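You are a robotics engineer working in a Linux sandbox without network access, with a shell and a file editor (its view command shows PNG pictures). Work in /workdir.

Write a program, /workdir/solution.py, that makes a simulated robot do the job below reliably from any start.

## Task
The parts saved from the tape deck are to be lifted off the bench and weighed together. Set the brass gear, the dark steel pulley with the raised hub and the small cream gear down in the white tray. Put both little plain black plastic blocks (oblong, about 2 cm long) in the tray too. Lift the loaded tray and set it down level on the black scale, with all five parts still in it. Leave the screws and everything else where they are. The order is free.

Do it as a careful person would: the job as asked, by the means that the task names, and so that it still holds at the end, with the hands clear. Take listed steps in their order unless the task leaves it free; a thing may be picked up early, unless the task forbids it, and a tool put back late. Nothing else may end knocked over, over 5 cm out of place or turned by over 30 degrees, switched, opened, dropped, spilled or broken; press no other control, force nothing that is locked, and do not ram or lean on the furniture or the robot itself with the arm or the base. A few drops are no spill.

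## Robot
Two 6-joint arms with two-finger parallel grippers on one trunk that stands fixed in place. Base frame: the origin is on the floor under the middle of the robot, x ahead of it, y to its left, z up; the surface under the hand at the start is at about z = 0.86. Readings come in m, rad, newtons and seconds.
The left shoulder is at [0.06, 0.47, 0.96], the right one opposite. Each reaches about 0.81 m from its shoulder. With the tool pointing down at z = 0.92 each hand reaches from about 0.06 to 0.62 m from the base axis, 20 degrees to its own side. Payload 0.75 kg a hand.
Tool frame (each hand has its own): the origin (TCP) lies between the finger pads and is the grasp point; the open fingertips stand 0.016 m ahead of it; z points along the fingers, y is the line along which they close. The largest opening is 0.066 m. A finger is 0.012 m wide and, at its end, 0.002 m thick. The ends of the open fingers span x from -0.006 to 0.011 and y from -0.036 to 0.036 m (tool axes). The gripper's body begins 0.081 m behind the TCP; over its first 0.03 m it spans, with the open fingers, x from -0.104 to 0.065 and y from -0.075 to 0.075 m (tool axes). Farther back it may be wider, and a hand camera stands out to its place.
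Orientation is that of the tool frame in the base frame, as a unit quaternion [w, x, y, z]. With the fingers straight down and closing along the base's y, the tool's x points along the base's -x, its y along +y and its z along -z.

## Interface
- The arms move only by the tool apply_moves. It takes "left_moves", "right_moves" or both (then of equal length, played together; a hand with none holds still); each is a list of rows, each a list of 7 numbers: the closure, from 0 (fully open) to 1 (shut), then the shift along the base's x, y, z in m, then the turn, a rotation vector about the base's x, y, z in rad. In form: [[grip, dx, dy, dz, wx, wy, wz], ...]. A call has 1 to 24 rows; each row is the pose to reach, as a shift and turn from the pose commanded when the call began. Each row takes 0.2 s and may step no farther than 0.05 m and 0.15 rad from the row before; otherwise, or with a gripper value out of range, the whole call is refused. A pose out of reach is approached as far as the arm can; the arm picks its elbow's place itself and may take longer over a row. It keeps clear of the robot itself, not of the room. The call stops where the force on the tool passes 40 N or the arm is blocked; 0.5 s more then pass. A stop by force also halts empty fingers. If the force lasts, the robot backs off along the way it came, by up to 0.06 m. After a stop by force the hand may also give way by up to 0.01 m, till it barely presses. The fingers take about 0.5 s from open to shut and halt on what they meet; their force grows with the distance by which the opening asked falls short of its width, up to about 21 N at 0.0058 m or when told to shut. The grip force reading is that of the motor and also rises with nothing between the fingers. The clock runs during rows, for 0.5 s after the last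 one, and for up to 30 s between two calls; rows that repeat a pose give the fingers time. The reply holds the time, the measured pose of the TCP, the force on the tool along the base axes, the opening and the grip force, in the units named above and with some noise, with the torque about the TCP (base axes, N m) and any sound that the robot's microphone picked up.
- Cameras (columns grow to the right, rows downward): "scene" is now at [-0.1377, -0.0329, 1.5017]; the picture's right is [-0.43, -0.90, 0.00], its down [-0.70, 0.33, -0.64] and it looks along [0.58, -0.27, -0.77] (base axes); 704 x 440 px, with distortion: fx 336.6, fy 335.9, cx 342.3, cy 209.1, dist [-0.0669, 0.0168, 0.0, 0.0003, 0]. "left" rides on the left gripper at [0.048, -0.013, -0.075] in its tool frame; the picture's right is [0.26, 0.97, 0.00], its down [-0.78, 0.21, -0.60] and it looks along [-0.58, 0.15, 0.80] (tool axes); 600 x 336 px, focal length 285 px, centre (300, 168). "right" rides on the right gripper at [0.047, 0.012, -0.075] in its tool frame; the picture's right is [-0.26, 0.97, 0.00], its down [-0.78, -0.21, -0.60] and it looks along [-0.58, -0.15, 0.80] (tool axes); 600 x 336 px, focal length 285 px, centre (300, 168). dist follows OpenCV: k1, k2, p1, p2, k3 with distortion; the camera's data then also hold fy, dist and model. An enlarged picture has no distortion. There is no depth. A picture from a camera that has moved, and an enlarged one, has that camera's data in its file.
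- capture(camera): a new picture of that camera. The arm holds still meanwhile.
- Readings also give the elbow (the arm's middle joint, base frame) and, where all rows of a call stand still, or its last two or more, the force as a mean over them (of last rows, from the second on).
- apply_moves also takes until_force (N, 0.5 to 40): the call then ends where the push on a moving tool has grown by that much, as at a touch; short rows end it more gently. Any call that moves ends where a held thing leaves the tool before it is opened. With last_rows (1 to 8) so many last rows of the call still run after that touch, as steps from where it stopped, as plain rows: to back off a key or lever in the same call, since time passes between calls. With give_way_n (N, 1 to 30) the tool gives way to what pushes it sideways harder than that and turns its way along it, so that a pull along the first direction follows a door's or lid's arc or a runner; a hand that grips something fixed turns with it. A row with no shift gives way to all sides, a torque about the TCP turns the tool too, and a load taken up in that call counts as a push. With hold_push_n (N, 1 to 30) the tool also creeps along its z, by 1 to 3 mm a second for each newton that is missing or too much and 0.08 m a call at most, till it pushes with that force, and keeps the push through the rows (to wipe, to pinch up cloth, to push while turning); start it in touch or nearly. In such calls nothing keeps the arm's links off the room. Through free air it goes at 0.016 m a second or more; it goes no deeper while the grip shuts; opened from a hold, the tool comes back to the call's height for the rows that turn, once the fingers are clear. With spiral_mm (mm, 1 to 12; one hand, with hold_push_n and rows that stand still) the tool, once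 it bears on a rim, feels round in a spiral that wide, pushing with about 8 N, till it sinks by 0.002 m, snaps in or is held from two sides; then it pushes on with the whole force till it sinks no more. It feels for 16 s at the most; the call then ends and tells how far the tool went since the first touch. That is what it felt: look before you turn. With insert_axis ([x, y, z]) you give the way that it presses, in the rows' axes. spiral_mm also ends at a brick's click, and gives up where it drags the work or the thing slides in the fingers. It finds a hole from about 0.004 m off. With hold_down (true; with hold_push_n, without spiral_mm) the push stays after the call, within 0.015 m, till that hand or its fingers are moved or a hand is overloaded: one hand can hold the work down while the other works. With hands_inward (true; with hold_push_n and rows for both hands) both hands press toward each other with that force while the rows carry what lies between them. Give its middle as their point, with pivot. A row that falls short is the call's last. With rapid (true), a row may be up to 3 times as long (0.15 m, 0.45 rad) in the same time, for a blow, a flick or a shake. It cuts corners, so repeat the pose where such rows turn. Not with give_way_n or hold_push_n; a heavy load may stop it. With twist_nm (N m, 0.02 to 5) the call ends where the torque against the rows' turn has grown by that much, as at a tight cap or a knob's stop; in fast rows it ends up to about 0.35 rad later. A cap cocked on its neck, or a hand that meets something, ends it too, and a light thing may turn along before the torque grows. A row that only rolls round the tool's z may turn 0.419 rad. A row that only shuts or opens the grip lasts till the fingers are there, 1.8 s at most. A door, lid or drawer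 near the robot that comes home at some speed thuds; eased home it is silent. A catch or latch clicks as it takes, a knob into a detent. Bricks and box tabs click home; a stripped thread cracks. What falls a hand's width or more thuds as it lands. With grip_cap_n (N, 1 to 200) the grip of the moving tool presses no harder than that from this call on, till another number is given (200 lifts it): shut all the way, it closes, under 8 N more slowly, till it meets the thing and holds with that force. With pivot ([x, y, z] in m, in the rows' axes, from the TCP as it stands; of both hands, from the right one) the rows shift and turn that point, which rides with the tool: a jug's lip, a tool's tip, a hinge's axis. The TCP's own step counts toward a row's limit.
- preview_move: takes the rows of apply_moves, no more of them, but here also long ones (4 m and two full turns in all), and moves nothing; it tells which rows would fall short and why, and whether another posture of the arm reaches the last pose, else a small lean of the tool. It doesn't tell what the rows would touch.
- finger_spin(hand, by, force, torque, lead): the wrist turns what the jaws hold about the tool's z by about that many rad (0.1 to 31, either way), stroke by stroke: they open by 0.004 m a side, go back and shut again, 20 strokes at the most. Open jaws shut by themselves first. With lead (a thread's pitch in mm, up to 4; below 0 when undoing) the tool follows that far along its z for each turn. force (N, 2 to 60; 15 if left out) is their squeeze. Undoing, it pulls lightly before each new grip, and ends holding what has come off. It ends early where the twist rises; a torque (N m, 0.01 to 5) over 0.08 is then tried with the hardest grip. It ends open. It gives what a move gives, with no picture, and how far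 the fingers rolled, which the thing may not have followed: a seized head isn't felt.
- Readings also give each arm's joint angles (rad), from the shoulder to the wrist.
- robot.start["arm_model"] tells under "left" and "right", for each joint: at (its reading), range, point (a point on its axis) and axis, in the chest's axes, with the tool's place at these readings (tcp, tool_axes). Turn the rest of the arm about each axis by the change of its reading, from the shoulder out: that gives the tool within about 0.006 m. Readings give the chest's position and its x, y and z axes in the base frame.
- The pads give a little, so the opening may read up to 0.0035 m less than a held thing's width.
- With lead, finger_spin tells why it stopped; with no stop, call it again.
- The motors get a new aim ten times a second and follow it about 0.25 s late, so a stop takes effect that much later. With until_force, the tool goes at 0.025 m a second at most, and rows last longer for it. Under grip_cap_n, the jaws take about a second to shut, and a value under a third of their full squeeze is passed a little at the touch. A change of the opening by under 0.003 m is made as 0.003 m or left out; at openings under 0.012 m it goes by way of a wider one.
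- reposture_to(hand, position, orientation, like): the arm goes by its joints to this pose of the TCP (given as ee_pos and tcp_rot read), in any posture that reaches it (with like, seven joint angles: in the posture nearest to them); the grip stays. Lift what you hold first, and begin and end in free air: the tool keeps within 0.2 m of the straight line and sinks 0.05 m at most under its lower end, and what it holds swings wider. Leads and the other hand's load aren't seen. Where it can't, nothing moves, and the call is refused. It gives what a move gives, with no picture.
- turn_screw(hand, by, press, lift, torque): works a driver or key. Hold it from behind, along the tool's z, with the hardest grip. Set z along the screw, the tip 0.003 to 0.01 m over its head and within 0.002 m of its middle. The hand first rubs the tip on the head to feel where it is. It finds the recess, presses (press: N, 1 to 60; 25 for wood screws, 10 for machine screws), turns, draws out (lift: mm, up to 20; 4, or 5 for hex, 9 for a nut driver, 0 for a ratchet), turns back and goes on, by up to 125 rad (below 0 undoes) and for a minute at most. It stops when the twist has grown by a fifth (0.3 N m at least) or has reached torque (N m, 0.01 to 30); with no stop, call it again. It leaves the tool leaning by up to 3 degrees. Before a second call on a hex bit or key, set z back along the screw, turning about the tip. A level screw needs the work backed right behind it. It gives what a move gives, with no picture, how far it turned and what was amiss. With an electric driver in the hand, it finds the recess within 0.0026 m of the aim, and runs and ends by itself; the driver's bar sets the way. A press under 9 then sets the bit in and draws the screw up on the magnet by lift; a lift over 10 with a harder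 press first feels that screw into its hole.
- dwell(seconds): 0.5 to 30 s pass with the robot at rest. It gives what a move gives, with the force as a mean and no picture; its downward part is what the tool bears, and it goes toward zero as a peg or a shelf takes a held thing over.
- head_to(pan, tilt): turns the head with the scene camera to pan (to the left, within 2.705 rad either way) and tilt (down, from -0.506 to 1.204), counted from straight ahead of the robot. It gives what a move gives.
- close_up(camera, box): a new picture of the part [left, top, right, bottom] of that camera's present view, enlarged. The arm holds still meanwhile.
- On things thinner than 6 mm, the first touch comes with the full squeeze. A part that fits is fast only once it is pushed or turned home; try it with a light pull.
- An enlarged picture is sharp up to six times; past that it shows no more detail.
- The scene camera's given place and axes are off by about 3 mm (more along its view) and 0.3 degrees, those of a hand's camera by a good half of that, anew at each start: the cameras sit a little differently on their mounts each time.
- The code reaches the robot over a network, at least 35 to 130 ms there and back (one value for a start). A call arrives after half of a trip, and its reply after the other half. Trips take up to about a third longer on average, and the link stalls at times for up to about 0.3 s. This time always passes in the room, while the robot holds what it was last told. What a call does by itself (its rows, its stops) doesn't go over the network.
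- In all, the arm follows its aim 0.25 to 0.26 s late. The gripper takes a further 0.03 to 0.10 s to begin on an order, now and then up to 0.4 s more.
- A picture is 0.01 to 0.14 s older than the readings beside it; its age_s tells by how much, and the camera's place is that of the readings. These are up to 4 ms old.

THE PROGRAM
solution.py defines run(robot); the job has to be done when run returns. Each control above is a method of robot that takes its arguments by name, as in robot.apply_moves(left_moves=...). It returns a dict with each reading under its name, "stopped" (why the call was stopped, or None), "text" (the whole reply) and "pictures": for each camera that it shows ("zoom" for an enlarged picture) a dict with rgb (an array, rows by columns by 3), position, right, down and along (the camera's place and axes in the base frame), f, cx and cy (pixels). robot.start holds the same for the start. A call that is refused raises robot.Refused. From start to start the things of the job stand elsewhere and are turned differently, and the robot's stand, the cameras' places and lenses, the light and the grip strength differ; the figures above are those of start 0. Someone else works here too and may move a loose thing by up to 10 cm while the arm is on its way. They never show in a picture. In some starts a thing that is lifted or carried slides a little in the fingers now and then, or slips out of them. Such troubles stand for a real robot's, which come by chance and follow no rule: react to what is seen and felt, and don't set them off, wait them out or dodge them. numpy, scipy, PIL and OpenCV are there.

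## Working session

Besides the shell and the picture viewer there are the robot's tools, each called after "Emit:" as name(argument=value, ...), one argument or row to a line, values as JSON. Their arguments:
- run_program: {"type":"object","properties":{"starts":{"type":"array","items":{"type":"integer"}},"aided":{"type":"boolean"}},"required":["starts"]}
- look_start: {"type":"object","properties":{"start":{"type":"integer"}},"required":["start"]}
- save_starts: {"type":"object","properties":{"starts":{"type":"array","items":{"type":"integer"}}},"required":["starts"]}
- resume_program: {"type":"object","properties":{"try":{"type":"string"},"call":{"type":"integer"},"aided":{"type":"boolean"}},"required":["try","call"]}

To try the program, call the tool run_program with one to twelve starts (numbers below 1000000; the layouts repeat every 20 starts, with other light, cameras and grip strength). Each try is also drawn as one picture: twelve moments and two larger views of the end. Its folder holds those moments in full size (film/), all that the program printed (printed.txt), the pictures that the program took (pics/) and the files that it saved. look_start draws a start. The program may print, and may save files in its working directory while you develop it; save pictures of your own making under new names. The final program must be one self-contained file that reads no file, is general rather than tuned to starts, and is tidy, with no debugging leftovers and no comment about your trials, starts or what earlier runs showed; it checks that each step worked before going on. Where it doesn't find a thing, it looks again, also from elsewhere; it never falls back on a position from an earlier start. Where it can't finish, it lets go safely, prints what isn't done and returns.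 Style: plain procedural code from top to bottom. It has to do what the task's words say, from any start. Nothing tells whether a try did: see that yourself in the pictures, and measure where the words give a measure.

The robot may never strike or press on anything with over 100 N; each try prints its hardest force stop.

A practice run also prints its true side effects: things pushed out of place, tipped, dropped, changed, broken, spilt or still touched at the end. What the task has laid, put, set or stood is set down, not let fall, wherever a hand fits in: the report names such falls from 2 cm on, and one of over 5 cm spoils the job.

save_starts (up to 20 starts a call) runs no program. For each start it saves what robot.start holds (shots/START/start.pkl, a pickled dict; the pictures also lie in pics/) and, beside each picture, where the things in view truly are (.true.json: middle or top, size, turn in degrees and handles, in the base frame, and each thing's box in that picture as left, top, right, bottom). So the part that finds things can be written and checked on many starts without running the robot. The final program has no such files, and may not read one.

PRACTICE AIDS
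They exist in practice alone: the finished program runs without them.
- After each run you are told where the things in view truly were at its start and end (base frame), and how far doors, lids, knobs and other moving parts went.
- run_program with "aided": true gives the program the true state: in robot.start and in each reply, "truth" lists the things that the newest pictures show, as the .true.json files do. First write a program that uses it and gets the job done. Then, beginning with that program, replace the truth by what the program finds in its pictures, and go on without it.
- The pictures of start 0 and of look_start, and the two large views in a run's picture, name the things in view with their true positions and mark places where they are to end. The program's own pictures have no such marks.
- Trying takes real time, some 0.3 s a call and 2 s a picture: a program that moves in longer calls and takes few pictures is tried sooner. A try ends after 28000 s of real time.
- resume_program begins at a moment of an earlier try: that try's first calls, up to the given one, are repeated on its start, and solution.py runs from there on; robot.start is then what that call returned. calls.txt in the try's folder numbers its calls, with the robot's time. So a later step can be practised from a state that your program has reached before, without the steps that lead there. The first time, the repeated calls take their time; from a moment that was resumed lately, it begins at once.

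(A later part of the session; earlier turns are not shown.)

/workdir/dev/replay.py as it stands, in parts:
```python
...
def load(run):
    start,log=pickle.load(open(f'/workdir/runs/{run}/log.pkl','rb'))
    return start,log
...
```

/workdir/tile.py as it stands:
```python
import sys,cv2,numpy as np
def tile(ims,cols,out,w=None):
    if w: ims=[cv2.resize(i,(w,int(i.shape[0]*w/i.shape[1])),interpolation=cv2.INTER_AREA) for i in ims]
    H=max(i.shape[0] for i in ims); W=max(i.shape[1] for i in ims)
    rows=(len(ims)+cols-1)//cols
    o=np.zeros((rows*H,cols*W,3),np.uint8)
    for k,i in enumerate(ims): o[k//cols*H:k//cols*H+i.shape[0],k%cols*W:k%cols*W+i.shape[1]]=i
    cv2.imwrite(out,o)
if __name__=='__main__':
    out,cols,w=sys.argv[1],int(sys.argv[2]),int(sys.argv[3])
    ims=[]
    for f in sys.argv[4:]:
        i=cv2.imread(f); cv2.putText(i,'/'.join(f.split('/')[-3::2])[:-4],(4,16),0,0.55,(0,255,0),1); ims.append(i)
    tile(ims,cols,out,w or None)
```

```bash
cd /workdir && cat mk.sh dev/wrap.py /tmp/ed.py; cat dev/replay.py; cat dev/trace.py; cat /tmp/k.py; ls runs
```

```text
#!/bin/sh
cat /workdir/dev/sol.py /workdir/dev/wrap.py > /workdir/solution.py; python3 -m py_compile /workdir/solution.py


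# ======================= development only =======================
import pickle as _pk, time as _tm, traceback as _tb
np.set_printoptions(suppress=True, precision=3, linewidth=200)
_LOG, _F, _N = [], [], [0]
def _fmt(a):
    if isinstance(a, (float, np.floating)): return '%.4g' % a
    if isinstance(a, np.ndarray): return str(np.round(a, 1 if np.abs(a).max() > 4 else 3))
    return str(a)
def note(tag, *a, view=None, thing=None, job=None):
    _F[0].write('[%d] %s %s\n' % (_N[0], tag, ' '.join(map(_fmt, a)))); _F[0].flush()
    if view is not None:
        im = view['rgb'][..., ::-1].copy()
        if thing is not None:
            for uv in project(view, silhouette(view, solid(thing), 40)[0]):
                if np.abs(uv).max() < 2000: cv2.circle(im, tuple(np.int32(np.round(uv))), 1, (0, 255, 0), -1)
        cv2.putText(im, '%d %s' % (_N[0], tag), (4, 16), 0, 0.55, (255, 255, 0), 2)
        cv2.imwrite('v%03d_%s.jpg' % (_N[0], tag), im)
    if job is not None:
        im = job['flat'][..., ::-1].copy()
        im[job['clutter']] = im[job['clutter']] // 2 + np.uint8([120, 0, 0])
        im[job['bulk']] = im[job['bulk']] // 2 + np.uint8([0, 90, 0])
        for t in [job['tray'], job['scale']] + job['loose'] + job['loaded']:
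            c = np.int32((solid(t)[:, 1::-1] - MAP_ORIGIN[::-1]) / CELL)
            cv2.polylines(im, [cv2.convexHull(c)], True, (0, 0, 255), 1)
        cv2.imwrite('m%03d.jpg' % _N[0], im[::-1, ::-1])
class _Spy:
    def __init__(s, r): s.r, s.start, s.Refused = r, r.start, r.Refused
    def __getattr__(s, name):
        def call(**k):
            o = getattr(s.r, name)(**k); _N[0] += 1
            _LOG.append((name, k, {a: ({c: {x: (cv2.imencode('.png', y)[1] if x == 'rgb' else y) for x, y in p.items()} for c, p in b.items()} if a == 'pictures' else b) for a, b in o.items()}))
            if o.get('stopped'): note('STOPPED', o['stopped'])
            return o
        return call
_run = run
def run(robot):
    _F.append(open('notes.txt', 'w'))
    try: _run(_Spy(robot))
    except Exception: print(_tb.format_exc()[-900:])
    _pk.dump((robot.start, _LOG), open('log.pkl', 'wb'))
import re
P='/workdir/dev/sol.py'
S=open(P).read()
def rep(a,b,n=1):
    global S
    assert S.count(a)>=1,a
    assert n==0 or S.count(a)==n,(a,S.count(a))
    S=S.replace(a,b)
def fn(name,new):
    """replace a whole top-level function"""
    global S
    m=re.search(r'^def %s\(.*?(?=^def |^# -----|\Z)'%name,S,re.S|re.M); assert m,name
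    S=S[:m.start()]+(new.strip('\n')+'\n\n\n' if new.strip() else '')+S[m.end():]
def save(): open(P,'w').write(S.rstrip('\n')+'\n')
import sys,pickle,os,cv2,numpy as np
def load(run):
    start,log=pickle.load(open(f'/workdir/runs/{run}/log.pkl','rb'))
    return start,log
def dec(o):
    o=dict(o)
    if 'pictures' in o: o['pictures']={c:dict(p,rgb=cv2.imdecode(p['rgb'],1)) for c,p in o['pictures'].items()}
    return o
class End(BaseException): pass
class Replay:
    class Refused(Exception): pass
    def __init__(s,run): s.start,s.log=load(run); s.i=0
    def __getattr__(s,name):
        def call(**k):
            if s.i>=len(s.log) or s.log[s.i][0]!=name: raise End(f'{s.i} {name}')
            s.i+=1; return dec(s.log[s.i-1][2])
        return call
if __name__=='__main__':
    os.makedirs('/tmp/rp',exist_ok=True); os.chdir('/tmp/rp'); os.system('rm -f /tmp/rp/*')
    g={}; exec(compile(open('/workdir/solution.py').read(),'solution.py','exec'),g)
    try: g['run'](Replay(sys.argv[1]))
    except End as e: print('end of log',e)
    print(open('notes.txt').read())
import sys; sys.path.insert(0,'/workdir/dev')
from replay import *
np.set_printoptions(suppress=True,linewidth=200,precision=1)
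start,log=load(sys.argv[1]); 
for rng in sys.argv[2:]:
    a,b=map(int,rng.split('-')); 
    for i in range(a-1,b):
        n,k,o=log[i]
        if n!='apply_moves': print(i+1,n); continue
        h='left' if 'left_moves' in k else 'right'; r=np.array(k[h+'_moves'])
        j=i-1
        while 'left_ee_pos' not in log[j][2]: j-=1
        p=np.array(o[h+'_ee_pos'])
        print(i+1,h[0],len(r),'g%.2f'%r[-1,0],'cmd',r[-1,1:4]*1000,'got',(p-log[j][2][h+'_ee_pos'])*1000,'z %.1f'%((p[2]-.876)*1000),'F',o[h+'_contact_force'],'gap %.1f'%(o[h+'_finger_gap']*1000),o['stopped'] or '',{a:b for a,b in k.items() if 'moves' not in a} or '')
    print()
import sys,glob,collections; sys.path.insert(0,'/workdir/dev')
from replay import *
from an import tile
exec(open('/workdir/dev/sol.py').read())
np.set_printoptions(suppress=True,linewidth=200,precision=1)
rng=np.random.default_rng(0); N=[]
def note(*a,**k): N.append(a[1][:2]+'%.2f'%a[2])
for r in sys.argv[1:]:
    start,log=load(r); tray=None; bias=None; seen=set()
    job={'bench':np.array([185.,120,66])}
    for i,(n,k,o) in enumerate(log):
        for t in o.get('truth',[]):
            if t['name']=='drip tray' and 'centre' in t: tray=dict(kind='tray',place=np.array(t['centre'])-[0,0,.008],yaw=np.radians(t['yaw']))
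        if n!='close_up' or tray is None: continue
        v=dec(o)['pictures']['zoom']
        if np.linalg.norm(project(v,tray['place'])-[352,220])>60: continue
        alone=log[i-1][0]!='close_up'
        if not alone and (i+1==len(log) or log[i+1][0]!='close_up' or log[i+1][1]['box'][2]-log[i+1][1]['box'][0]>220) and k['box'][2]-k['box'][0]<220 or i+1==len(log):
            f=refine_large(v,dict(tray,place=tray['place']+[.01,0,0]),0.025); bias=f['place']-tray['place']
            N.clear(); L=find_loaded(v,f); key=tuple(sorted(p['kind'] for p in L))+(i+1==len(log),)
            if key not in seen: print(r[4:],i+1,bias[:2]*1000,'%.2f'%f['edge'],*N,len(L))
            seen.add(key)
        elif alone and k['box'][2]-k['box'][0]>220 and bias is not None and abs(tray['place'][2]-.86)<.003 and (log[i+1][0]!='close_up'):
            look_at=lambda *a:v; true=dict(tray,place=tray['place']+bias); out=[]
            for d in (0,0.02,0.05,0.09):
                a=rng.uniform(0,6.3); last=dict(true,place=true['place']+d*np.array([np.cos(a),np.sin(a),0]),yaw=true['yaw']+(d>0)*rng.uniform(-.3,.3))
                f=look_again(job,last); out.append('%.0f/%.0f'%(distance(f['place'],true['place'])*1000,np.degrees(wrap(f['yaw']-true['yaw'],np.pi))))
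            print('      again',i+1,*out,'%.2f'%refine_large(v,true,0.003)['edge'])
002_start0
003_start0
003_start21
003_start42
004_start0
005_start100
005_start101
005_start104
005_start105
005_start106
005_start108
005_start109
005_start113
005_start115
005_start116
006_start1
007_start1
008_start1
008_start2
008_start3
008_start7
```

```bash
cd /workdir && ls runs/008_start2 | head -80 | tr '\n' ' '; python3 - <<'E'
import sys; sys.path.insert(0,'dev')
from replay import *
s,l=load('008_start1')
for t in s['truth']: print({k:v for k,v in t.items() if k!='box'})
print(l[0][2]['text'][:900])
E
cat dev/stats.py
```

```text
calls.txt film film.png log.pkl m012.jpg m027.jpg m073.jpg m088.jpg m131.jpg m180.jpg m240.jpg m292.jpg m343.jpg m395.jpg m447.jpg m464.jpg m481.jpg m498.jpg m515.jpg m532.jpg notes.txt pics printed.txt solution.py v012_tray.jpg v027_tray.jpg v031_sight.jpg v038_sight.jpg v073_tray.jpg v088_tray.jpg v093_sight.jpg v100_sight.jpg v131_tray.jpg v135_sight.jpg v142_sight.jpg v180_tray.jpg v184_sight.jpg v194_sight.jpg v209_sight.jpg v240_tray.jpg v245_sight.jpg v253_sight.jpg v265_sight.jpg v277_sight.jpg v292_tray.jpg v297_sight.jpg v305_sight.jpg v316_sight.jpg v329_sight.jpg v343_tray.jpg v348_sight.jpg v356_sight.jpg v368_sight.jpg v380_sight.jpg v395_tray.jpg v400_sight.jpg v408_sight.jpg v419_sight.jpg v432_sight.jpg v447_tray.jpg v452_sight.jpg v464_tray.jpg v469_sight.jpg v481_tray.jpg v486_sight.jpg v498_tray.jpg v503_sight.jpg v515_tray.jpg v520_sight.jpg v532_tray.jpg v537_sight.jpg v545_hover.jpg v552_gap.jpg v556_lifted.jpg v557_lifted.jpg v563_over.jpg v564_over.jpg v576_end.jpg {'name': 'brass gear', 'centre': [0.31, 0.111, 0.866], 'size': [0.037, 0.037, 0.012], 'yaw': -105.0, 'tilt': 0, 'foot_top_z': [0.86, 0.872]}
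{'name': 'drip tray', 'top': [0.315, -0.078, 0.863], 'size': [0.15, 0.1], 'yaw': 64.0}
{'name': 'drive pulley', 'centre': [0.331, 0.198, 0.867], 'size': [0.039, 0.039, 0.014], 'yaw': -48.0, 'tilt': 0, 'foot_top_z': [0.86, 0.874]}
{'name': 'nylon pinion', 'centre': [0.414, 0.158, 0.866], 'size': [0.026, 0.026, 0.013], 'yaw': -29.0, 'tilt': 0, 'foot_top_z': [0.86, 0.873]}
{'name': 'catch block', 'centre': [0.605, -0.127, 0.864], 'size': [0.017, 0.009, 0.008], 'yaw': 126.0, 'tilt': 0, 'foot_top_z': [0.86, 0.868]}
{'name': 'drip tray', 'centre': [0.315, -0.078, 0.868], 'size': [0.17, 0.12, 0.016], 'yaw': 64.0, 'tilt': 0, 'foot_top_z': [0.86, 0.876]}
{'name': 'catch block', 'centre': [0.423, 0.072, 0.864], 'size': [0.016, 0.012, 0.008], 'yaw': 33.0, 'tilt': 0, 'foot_top_z': [0.86, 0.868]}
{'name': 'parts scale', 'centre': [0.302, -0.329, 0.869], 'size': [0.17, 0.22, 0.018], 'yaw': 159.0, 'tilt': 0, 'foot_top_z': [0.86, 0.878]}
{'name': 'parts scale tare button', 'centre': [0.282, -0.229, 0.879], 'handles': [[0.282, -0.229, 0.881]], 'moves': 'slides', 'axis': [0.0, 0.0, -1.0], 'now': -0.0, 'shut_open': [0.0, 0.002]}
{'name': 'wire basket', 'centre': [0.38, 0.35, 0.894], 'size': [0.115, 0.072, 0.067], 'yaw': -90.0, 'tilt': 0, 'foot_top_z': [0.86, 0.927], 'handles': [[0.38, 0.35, 0.924]]}
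{'name': 'push rivet', 'centre': [0.524, -0.144, 0.863], 'size': [0.006, 0.006, 0.015], 'yaw': -37.0, 'tilt': 104, 'foot_top_z': [0.858, 0.868]}
{'name': '2.5 x 6 mm flange screw', 'centre': [0.522, -0.078, 0.864], 'size': [0.007, 0.007, 0.007], 'yaw': -89.0, 'tilt': 40, 'foot_top_z': [0.859, 0.869]}
{'name': 'thin panel nut', 'centre': [0.539, -0.148, 0.861], 'size': [0.012, 0.01, 0.002], 'yaw': -72.0, 'tilt': 0, 'foot_top_z': [0.86, 0.862]}
{'name': '4.5 x 6 mm washer screw', 'centre': [0.547, -0.117, 0.866], 'size': [0.01, 0.01, 0.011], 'yaw': -127.0, 'tilt': 59, 'foot_top_z': [0.858, 0.873]}
{'name': 'stripped tape transport', 'centre': [0.515, 0.05, 0.868], 'size': [0.08, 0.104, 0.016], 'yaw': -87.0, 'tilt': 0, 'foot_top_z': [0.86, 0.876]}
{'name': '3.5 x 8 mm mushroom head screw', 'centre': [0.549, -0.153, 0.863], 'size': [0.01, 0.01, 0.011], 'yaw': -58.0, 'tilt': 115, 'foot_top_z': [0.857, 0.87]}
t: 2.4
left_ee_pos: [0.264, 0.4791, 1.0911]
left_tcp_rot: [0.0, 0.002, 1.0, -0.008]
left_contact_force: [10.6, 0.0, 6.9]
left_moment: [0.1, -0.3, 0.09]
left_finger_gap: 0.066
left_gripper_force: 0.2
left_joint angles: [-0.059, -0.504, 0.0, 1.944, 0.016, 1.705, -0.063]
left_elbow: [-0.033, 0.465, 1.2508]
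right_ee_pos: [0.3189, -0.1537, 1.061]
right_tcp_rot: [-0.004, -0.001, 1.0, -0.006]
right_contact_force: [-3.3, -3.7, -3.4]
right_moment: [0.27, -0.14, 0.04]
right_finger_gap: 0.066
right_gripper_force: 0.1
right_joint angles: [0.885, 0.18, 0.0, 1.337, 0.0, 1.641, 0.883]
right_elbow: [0.1309, -0.383, 1.244]
left joints allow a turn about the tool's z of: [2.967, -2.967]
chest position: [0.0002, 0.0, 0.9601]
chest axes: [[1.0, 0.0, 0.0], [0.0, 1.0, 0.0], [0.0, 0.0, 1.0]]
head pan, tilt: [-0.349, 0.93]
import sys,glob,collections; sys.path.insert(0,'/workdir/dev')
from replay import *
from an import tile
exec(open('/workdir/dev/sol.py').read())
np.set_printoptions(suppress=True,linewidth=200,precision=2)
NM={'gear':'brass gear','pulley':'drive pulley','pinion':'nylon pinion','block':'catch block'}
def surveys(pats):
    for pat in pats:
      for r in sorted(glob.glob('/workdir/runs/'+pat)):
        D=pickle.load(open(r+'/log.pkl','rb'))
        if isinstance(D,dict):
            yield r.split('/')[-1],[e['pic'] for e in D['log'] if e['tag']=='tile'],D['truth']
        else:
            z=[];T=list(D[0].get('truth',[]))
            for n,k,o in D[1]:
                if n=='close_up' and abs(k['box'][2]-k['box'][0]-z0)<3 if z else n=='close_up':
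                    z0=k['box'][2]-k['box'][0]; z.append(dec(o)['pictures']['zoom']); T+=o.get('truth',[])
                elif z: break
            yield r.split('/')[-1],z,T
if __name__=='__main__':
  for r,tl,T in surveys(sys.argv[1:]):
    flat=top_view(tl,MAP_Z); w=warmth(flat); out=[]
    for part in candidates(dips(w,21,0.7),'block',BENCH_Z,14):
        v=max(tl,key=lambda v:margin(v,project(v,part['place'])))
        part=fit(v,warmth(v['rgb']),part,0.004); ok=looks_right(part,v)
        true=any(t['name']=='catch block' and distance(t['centre'],part['place'])<0.016 for t in T)
        a,b=colours(v,part)
        if 'clear' in part and (true or part['like']+part['share']+part['clear']>2.3):
            print(r[4:],'T' if true else '-','ok' if ok else '  ',part['place'][:2],'like %.2f share %.2f edge %.2f clear %.2f'%tuple(part[k] for k in ('like','share','edge','clear')),np.median(a,0),np.median(b,0))
```

View /workdir/start0/pics/000_scene.png

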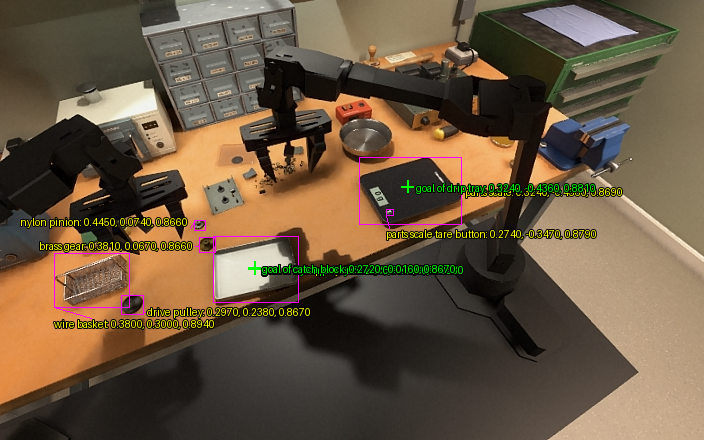

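```bash
cd /workdir && grep -h "plan" runs/008_start{1,2,3,7}/notes.txt | python3 -c "
import sys,re
for l in sys.stdin:
    c=[(float(x.split(':')[1]),x) for x in l.split()[3:]]
    print(l.split()[2],min(c)[1],end='; ')
"; echo; python3 tile.py /tmp/t.png 4 400 runs/008_start{1,2,3,7}/v*_hover.jpg runs/008_start{1,2,3,7}/v*_gap.jpg $(for s in 1 2 3 7; do ls runs/008_start$s/v*_over.jpg | head -1; done) $(for s in 1 2 3 7; do ls runs/008_start$s/v*_over.jpg | tail -1; done); ls -la /tmp/t.png
```

```text
pulley l0.2:1.5; pulley l0.2:1.5; gear r0.3:2.0; gear r0.3:2.0; pinion l0.3:3.7; block l0.5:9.9; block r0.5:7.6; pulley l0.2:1.9; pulley l0.2:2.0; gear r0.2:1.5; gear r0.2:1.5; pinion l0.5:4.3; block r0.0:1.8; block r0.0:5.7; block r0.0:5.6; block r0.0:5.6; block r0.0:5.7; block r0.2:7.4; block r0.2:7.8; block r0.2:7.1; block r0.2:7.3; block r0.2:7.1; block r0.2:7.4; pulley l0.0:0.8; pulley l0.0:0.8; gear l0.2:1.4; pinion l0.2:4.3; block r0.2:3.1; block r0.2:3.1; block l0.5:4.3; pulley l0.0:0.6; pulley l0.0:0.6; gear l0.2:1.6; pinion r0.2:5.0; pinion r0.2:5.0; block l0.5:8.0; block r0.0:2.2; 
-rw-r--r-- 1 agent agent 2005742 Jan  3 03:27 /tmp/t.png
```

View /tmp/t.png

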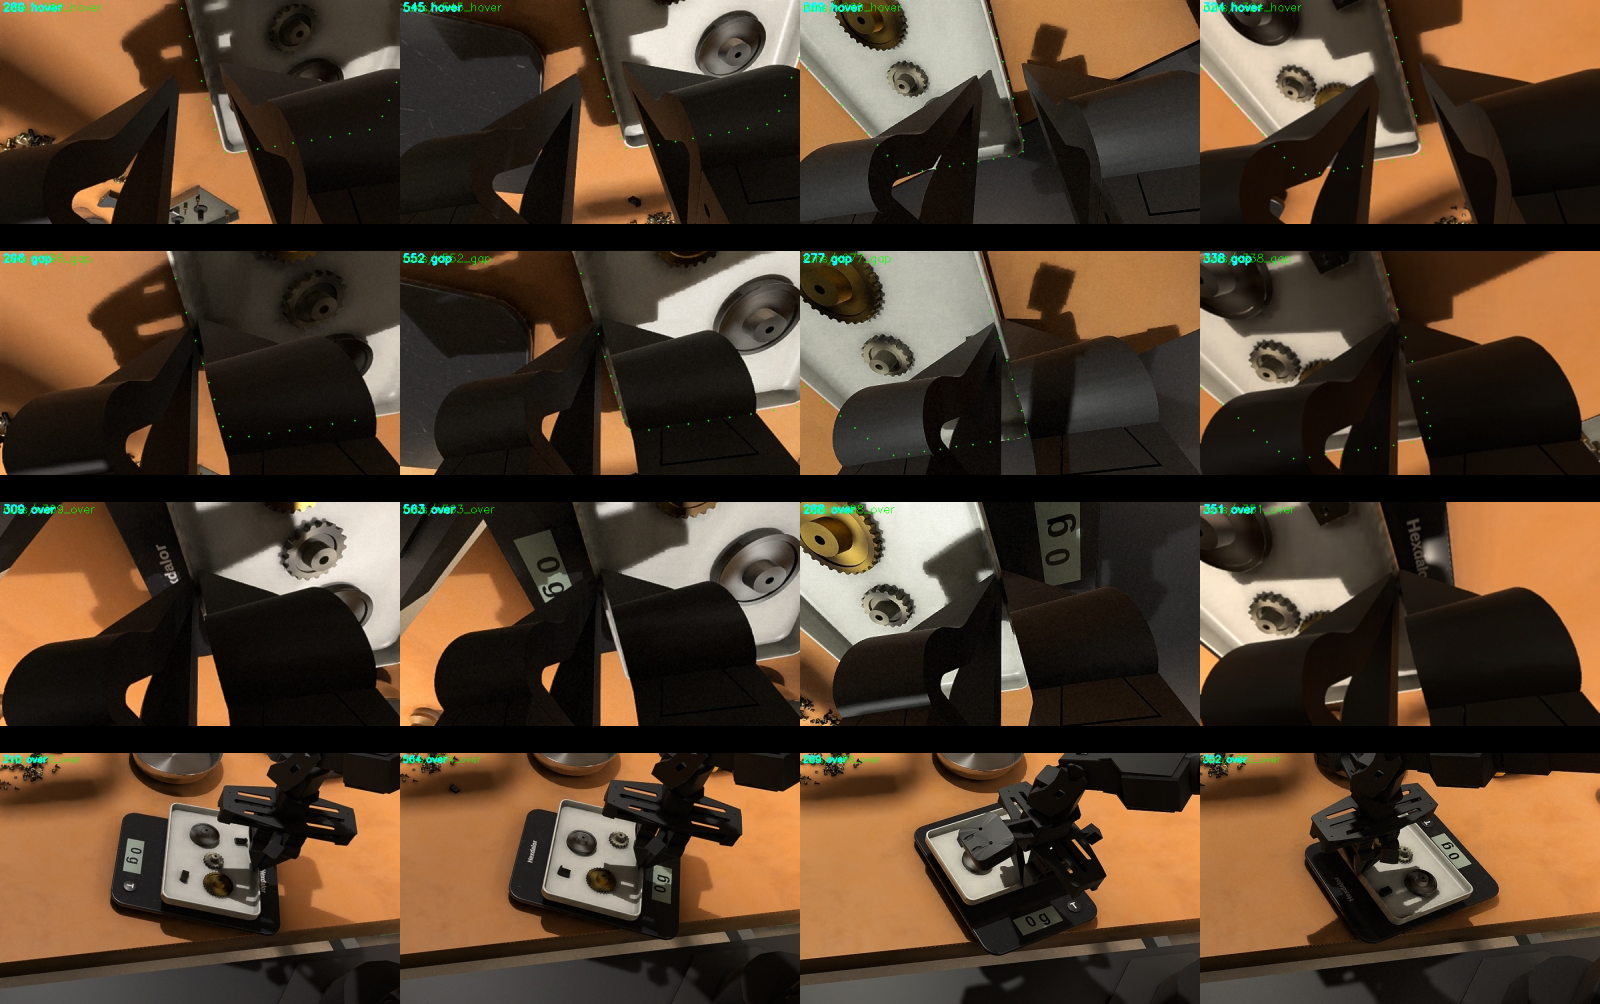

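```bash
cd /workdir && for s in 1 2 3 7; do grep -h "sight" runs/008_start$s/notes.txt | awk '{printf "%s %s/%s ", substr($3,1,2), substr($(NF-1),1,4), substr($NF,1,4)}'; echo; done; grep -h -E "set |down" runs/008_start7/notes.txt | cut -c1-70; grep -n "set " runs/008_start{1,3}/notes.txt | cut -c1-80
```

```text
pu 0.98/0.71 pu 0.81/0.65 ge 0.68/0.52 ge 0.57/0.48 pi 0.84/0.68 pi 0.73/0.62 bl 0.84/0.72 bl 0.85/0.69 bl 0.96/0.66 bl 0.67/0.55 
pu 1/0.75 pu 0.95/0.67 ge 0.76/0.50 ge 0.57/0.40 pi 1/0.72 pi 1/0.72 bl 0.82/0.57 bl 0.81/0.57 bl 0.79/0.55 bl 0.5/0.37 bl 0.51/0.39 bl 0.57/0.42 bl 0.53/0.40 bl 0.57/0.42 bl 0.5/0.38 bl 0.5/0.33 bl 0.37/0.32 bl 0.40/0.32 bl 0.56/0.34 bl 0.67/0.49 bl 0.67/0.42 bl 0.57/0.38 bl 0.51/0.40 bl 0.51/0.34 bl 0.51/0.36 bl 0.37/0.28 bl 0.35/0.25 bl 0.35/0.28 bl 0.35/0.29 bl 0.35/0.28 bl 0.32/0.28 
pu 0.92/0.60 pu 0.78/0.55 ge 0.68/0.41 ge 0.70/0.40 pi 1/0.76 pi 0.87/0.67 bl 0.89/0.60 bl 0.73/0.54 bl 0.82/0.65 bl 0.81/0.57 
pu 0.98/0.73 pu 0.92/0.68 ge 0.90/0.56 ge 0.73/0.50 pi 0.85/0.48 pi 0.78/0.52 pi 0.71/0.51 pi 0.57/0.44 bl 0.82/0.68 bl 0.79/0.62 bl 0.71/0.56 bl 0.57/0.44 bl 0.56/0.44 
[38] down [-1.493  0.765 -0.837] [-0.175 -0.276  0.154] [-2.3, 4.2, 6.
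[60] set [-1.842  1.211  3.575] [ 0.021  0.45  -0.161] [-0.2, -1.4, 4.
[87] down [-1.121  0.49  -0.613] [-0.257  0.334  0.032] [-6.7, 6.8, 6.
[106] set [ 1.  -0.7 14.9] [-0.294  1.289  0.583] [-5.9, 12.7, -0.9]
[150] down [ 2.2  1.1 16.8] [-0.071  1.975 -0.2  ] [0.8, 0.0, 4.9]
[159] down [-0.   0.   9.3] [ 0.026  1.048 -0.023] [3.6, 4.4, 5.3]
[174] down [-0.206  0.062  0.342] [-0.017  0.123 -0.091] [2.2, 1.8, 6.
[194] set [ 1.029 -0.159  2.259] [-0.067  0.031  0.453] [-2.5, -4.8, 3
[223] down [ 2.4 -2.8 13.3] [ 0.476  1.718 -0.997] [-0.7, 2.9, 4.4]
[235] down [-1.63  -0.496  0.663] [-0.667  0.055 -0.068] [-4.8, 7.4, 3
[258] set [ 0.7 -1.9  9. ] [-0.26   1.205  0.603] [2.0, -7.1, 4.6]
[284] down [-1.309 -1.075 -1.249] [-0.125  0.358  0.189] [-1.6, -0.7, 
[305] set [ 0.097 -0.189  0.172] [ 0.046  0.3   -0.163] [-7.8, -16.1, 
[336] down [-1.963 -1.335  1.735] [ 0.069 -0.268 -0.152] [-4.1, -6.7, 
[359] down [ 0.042 -1.657  1.743] [0.212 0.193 0.178] [0.7, -0.3, 6.0]
runs/008_start1/notes.txt:14:[57] set [ 0.4  0.1 11.6] [-0.101  0.868  1.176] [-
runs/008_start1/notes.txt:28:[121] set [-1.97  -1.946  2.133] [-0.13   0.515 -0.
runs/008_start1/notes.txt:38:[169] set [ 1.  -2.6 11.5] [-0.394  1.16   1.319] [
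runs/008_start1/notes.txt:48:[221] set [ 0.637 -0.692  0.427] [ 0.361 -0.255 -0.
runs/008_start1/notes.txt:58:[271] set [-0.864  0.015  1.317] [-0.129  0.128 -0.
runs/008_start3/notes.txt:14:[56] set [-0.7 -2.2 16.3] [-0.408  1.341 -1.266] [-
runs/008_start3/notes.txt:24:[98] set [ 1.4 -0.3  8.1] [ 0.331  1.037 -0.197] [-
runs/008_start3/notes.txt:34:[147] set [0.153 0.129 0.126] [ 0.157  0.015 -0.376
runs/008_start3/notes.txt:48:[206] set [-3.228 -1.66   1.969] [-0.288  0.087 -0.
runs/008_start3/notes.txt:58:[249] set [-1.453 -1.573  0.482] [-0.481  0.328  0.
```

```bash
cd /workdir && python3 dev/trace.py 008_start7 96-107 143-175 | cut -c1-110
```

```text
96 l 3 g1.00 cmd [  6.8 -51.6   2.6] got [  8.5 -52.5   2. ] z 35.8 F [-9.8, 19.7, -2.5] gap 36.5  
97 l 3 g1.00 cmd [  5.4 -50.4   1.5] got [  4.4 -51.8   0.2] z 36.0 F [-13.2, 28.7, -4.6] gap 36.5  
98 close_up
99 l 1 g1.00 cmd [  0.    1.  -15.3] got [ -1.1   0.  -29.8] z 6.2 F [12.4, -26.6, 3.7] gap 36.2  
100 l 1 g1.00 cmd [ 1.1  0.8 14.5] got [-0.5  1.2  4.4] z 10.6 F [12.1, -27.8, -1.5] gap 36.2  
101 l 1 g1.00 cmd [ 1.7 -0.4 10.2] got [ 0.9 -0.1  8.7] z 19.3 F [7.2, -15.4, -3.8] gap 36.2  
102 l 1 g1.00 cmd [-0.2  0.5 -5. ] got [0.4 1.  0.7] z 20.0 F [-1.1, 0.5, -6.2] gap 36.2  
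103 l 1 g1.00 cmd [-0.2  0.5 -5. ] got [ 0.2 -0.8  0.2] z 20.2 F [3.6, -10.6, -1.0] gap 36.2  
104 l 1 g1.00 cmd [-0.2  0.5 -5. ] got [-0.1  1.2 -0.3] z 19.9 F [-6.3, 10.9, -4.4] gap 36.2  
105 l 1 g1.00 cmd [-0.2  0.5 -5. ] got [ 0.7 -1.1  0.1] z 20.0 F [-2.1, 3.4, -0.8] gap 36.2  
106 l 1 g1.00 cmd [-0.2  0.5 -5. ] got [-0.1  0.  -0.1] z 19.9 F [-5.9, 12.7, -0.9] gap 36.2  
107 l 2 g0.28 cmd [0. 0. 0.] got [0. 0. 0.] z 19.9 F [-6.6, 12.0, -1.3] gap 47.4  

143 r 1 g0.29 cmd [0.3 2.  4.4] got [1.6 1.3 6. ] z 20.9 F [3.3, 4.4, -6.3] gap 47.0  
144 r 1 g0.29 cmd [-0.3 -0.4 -5. ] got [0.4 1.4 0.1] z 21.0 F [10.5, 12.2, -3.3] gap 47.0  
145 r 1 g0.29 cmd [-0.3 -0.4 -5. ] got [ 0.4 -0.2  0. ] z 21.0 F [14.2, 16.6, -0.1] gap 47.0  
146 r 1 g0.29 cmd [-0.3 -0.4 -5. ] got [-0.4 -0.2 -0.7] z 20.3 F [3.2, 3.6, -1.5] gap 47.0  
147 r 1 g0.29 cmd [-0.3 -0.4 -5. ] got [-0.6 -0.8 -0.2] z 20.1 F [-1.7, -4.5, -0.2] gap 47.0  
148 r 1 g0.29 cmd [-0.3 -0.4 -5. ] got [-0.4 -0.4 -0.1] z 20.0 F [-13.2, -17.7, -2.8] gap 47.0  
149 r 1 g0.29 cmd [-0.3 -0.4 -5. ] got [0.5 0.7 0.2] z 20.2 F [0.8, 0.0, 4.9] gap 47.0  
150 capture
151 r 4 g0.29 cmd [ 1.3  1.6 19. ] got [0.8 0.7 1.6] z 21.8 F [14.9, 17.8, 2.2] gap 47.0  
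152 r 3 g0.29 cmd [ 1.2  1.4 17.4] got [-0.2 -0.2  3.8] z 25.6 F [3.5, 4.2, -7.1] gap 47.0  
153 r 3 g0.29 cmd [ 0.8  1.  13.6] got [ 1.5  2.  15.3] z 40.9 F [6.4, 6.9, -5.5] gap 47.0  
154 r 2 g0.29 cmd [ -3.7  -2.5 -21.6] got [-2.2 -0.9 -5.7] z 35.2 F [11.7, 15.3, 1.8] gap 47.0  
155 r 1 g0.29 cmd [ -1.5  -1.5 -15.9] got [-1.  -1.2 -4.2] z 31.0 F [6.9, 6.8, 5.0] gap 47.0  
156 r 1 g0.29 cmd [ -0.5  -0.3 -11.7] got [ -2.   -2.4 -12.1] z 18.9 F [-16.1, -21.4, -2.5] gap 47.0  
157 r 1 g0.29 cmd [-0.3 -0.4 -5. ] got [-0.4  0.1 -5.2] z 13.7 F [-15.8, -20.8, -2.6] gap 47.0  
158 r 1 g0.29 cmd [-0.4 -0.5 -5. ] got [ 1.1  1.1 -1. ] z 12.7 F [3.6, 4.4, 5.3] gap 47.0  
159 capture
160 r 4 g0.29 cmd [ 1.4  1.8 19. ] got [-1.1 -0.7  1.7] z 14.4 F [-9.0, -11.1, -5.6] gap 47.0  
161 r 3 g0.29 cmd [ 1.3  1.6 17.3] got [0.9 0.8 2.6] z 17.0 F [0.2, 0.0, -8.4] gap 47.0  
162 r 3 g0.29 cmd [ 1.1  1.3 14.7] got [ 2.   2.2 15. ] z 32.0 F [0.7, -0.6, -7.5] gap 47.0  
163 r 1 g0.29 cmd [ -0.8  -1.2 -12.7] got [-0.2  0.5 -4.1] z 27.9 F [16.8, 22.0, 1.2] gap 47.0  
164 r 1 g0.29 cmd [-0.6 -1.7 -8.6] got [-0.1 -1.  -1.5] z 26.4 F [12.8, 15.2, 1.9] gap 47.0  
165 r 1 g0.29 cmd [-0.5 -0.7 -7.1] got [ 0.  -1.3 -1.2] z 25.2 F [9.4, 11.0, 3.9] gap 47.0  
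166 r 1 g0.29 cmd [-0.5  0.6 -5.9] got [-1.2  0.1 -0.4] z 24.8 F [-13.3, -17.2, -3.4] gap 47.0  
167 r 1 g0.29 cmd [ 0.7  0.5 -5.5] got [ 0.5  0.5 -4.9] z 19.9 F [-16.8, -21.6, -1.8] gap 47.0  
168 r 1 g0.29 cmd [-0.3 -0.4 -5. ] got [-0.1 -0.6 -3.1] z 16.8 F [-13.0, -16.5, 0.6] gap 47.0  
169 r 1 g0.29 cmd [-0.4 -0.4 -5. ] got [-0.3  0.1 -5.3] z 11.5 F [-12.0, -15.8, -0.9] gap 47.0  
170 r 1 g0.29 cmd [-0.4 -0.5 -5. ] got [-0.7  0.  -4.7] z 6.8 F [-9.3, -12.3, 1.4] gap 47.0  
171 r 1 g0.29 cmd [-0.2 -0.2 -2. ] got [ 0.  -0.4 -1.4] z 5.4 F [-9.2, -11.7, 1.5] gap 47.0  
172 r 1 g0.29 cmd [-0.2 -0.2 -2. ] got [ 0.2 -0.1 -1.7] z 3.7 F [-15.4, -18.3, 0.5] gap 47.0  
173 r 1 g0.29 cmd [-0.2 -0.2 -2. ] got [0.  0.1 0. ] z 3.7 F [2.2, 1.8, 6.4] gap 47.0  
174 capture
175 r 2 g1.00 cmd [0. 0. 0.] got [-0.7  0.5 -0.3] z 3.4 F [-3.4, -4.1, 4.8] gap 24.3  
```

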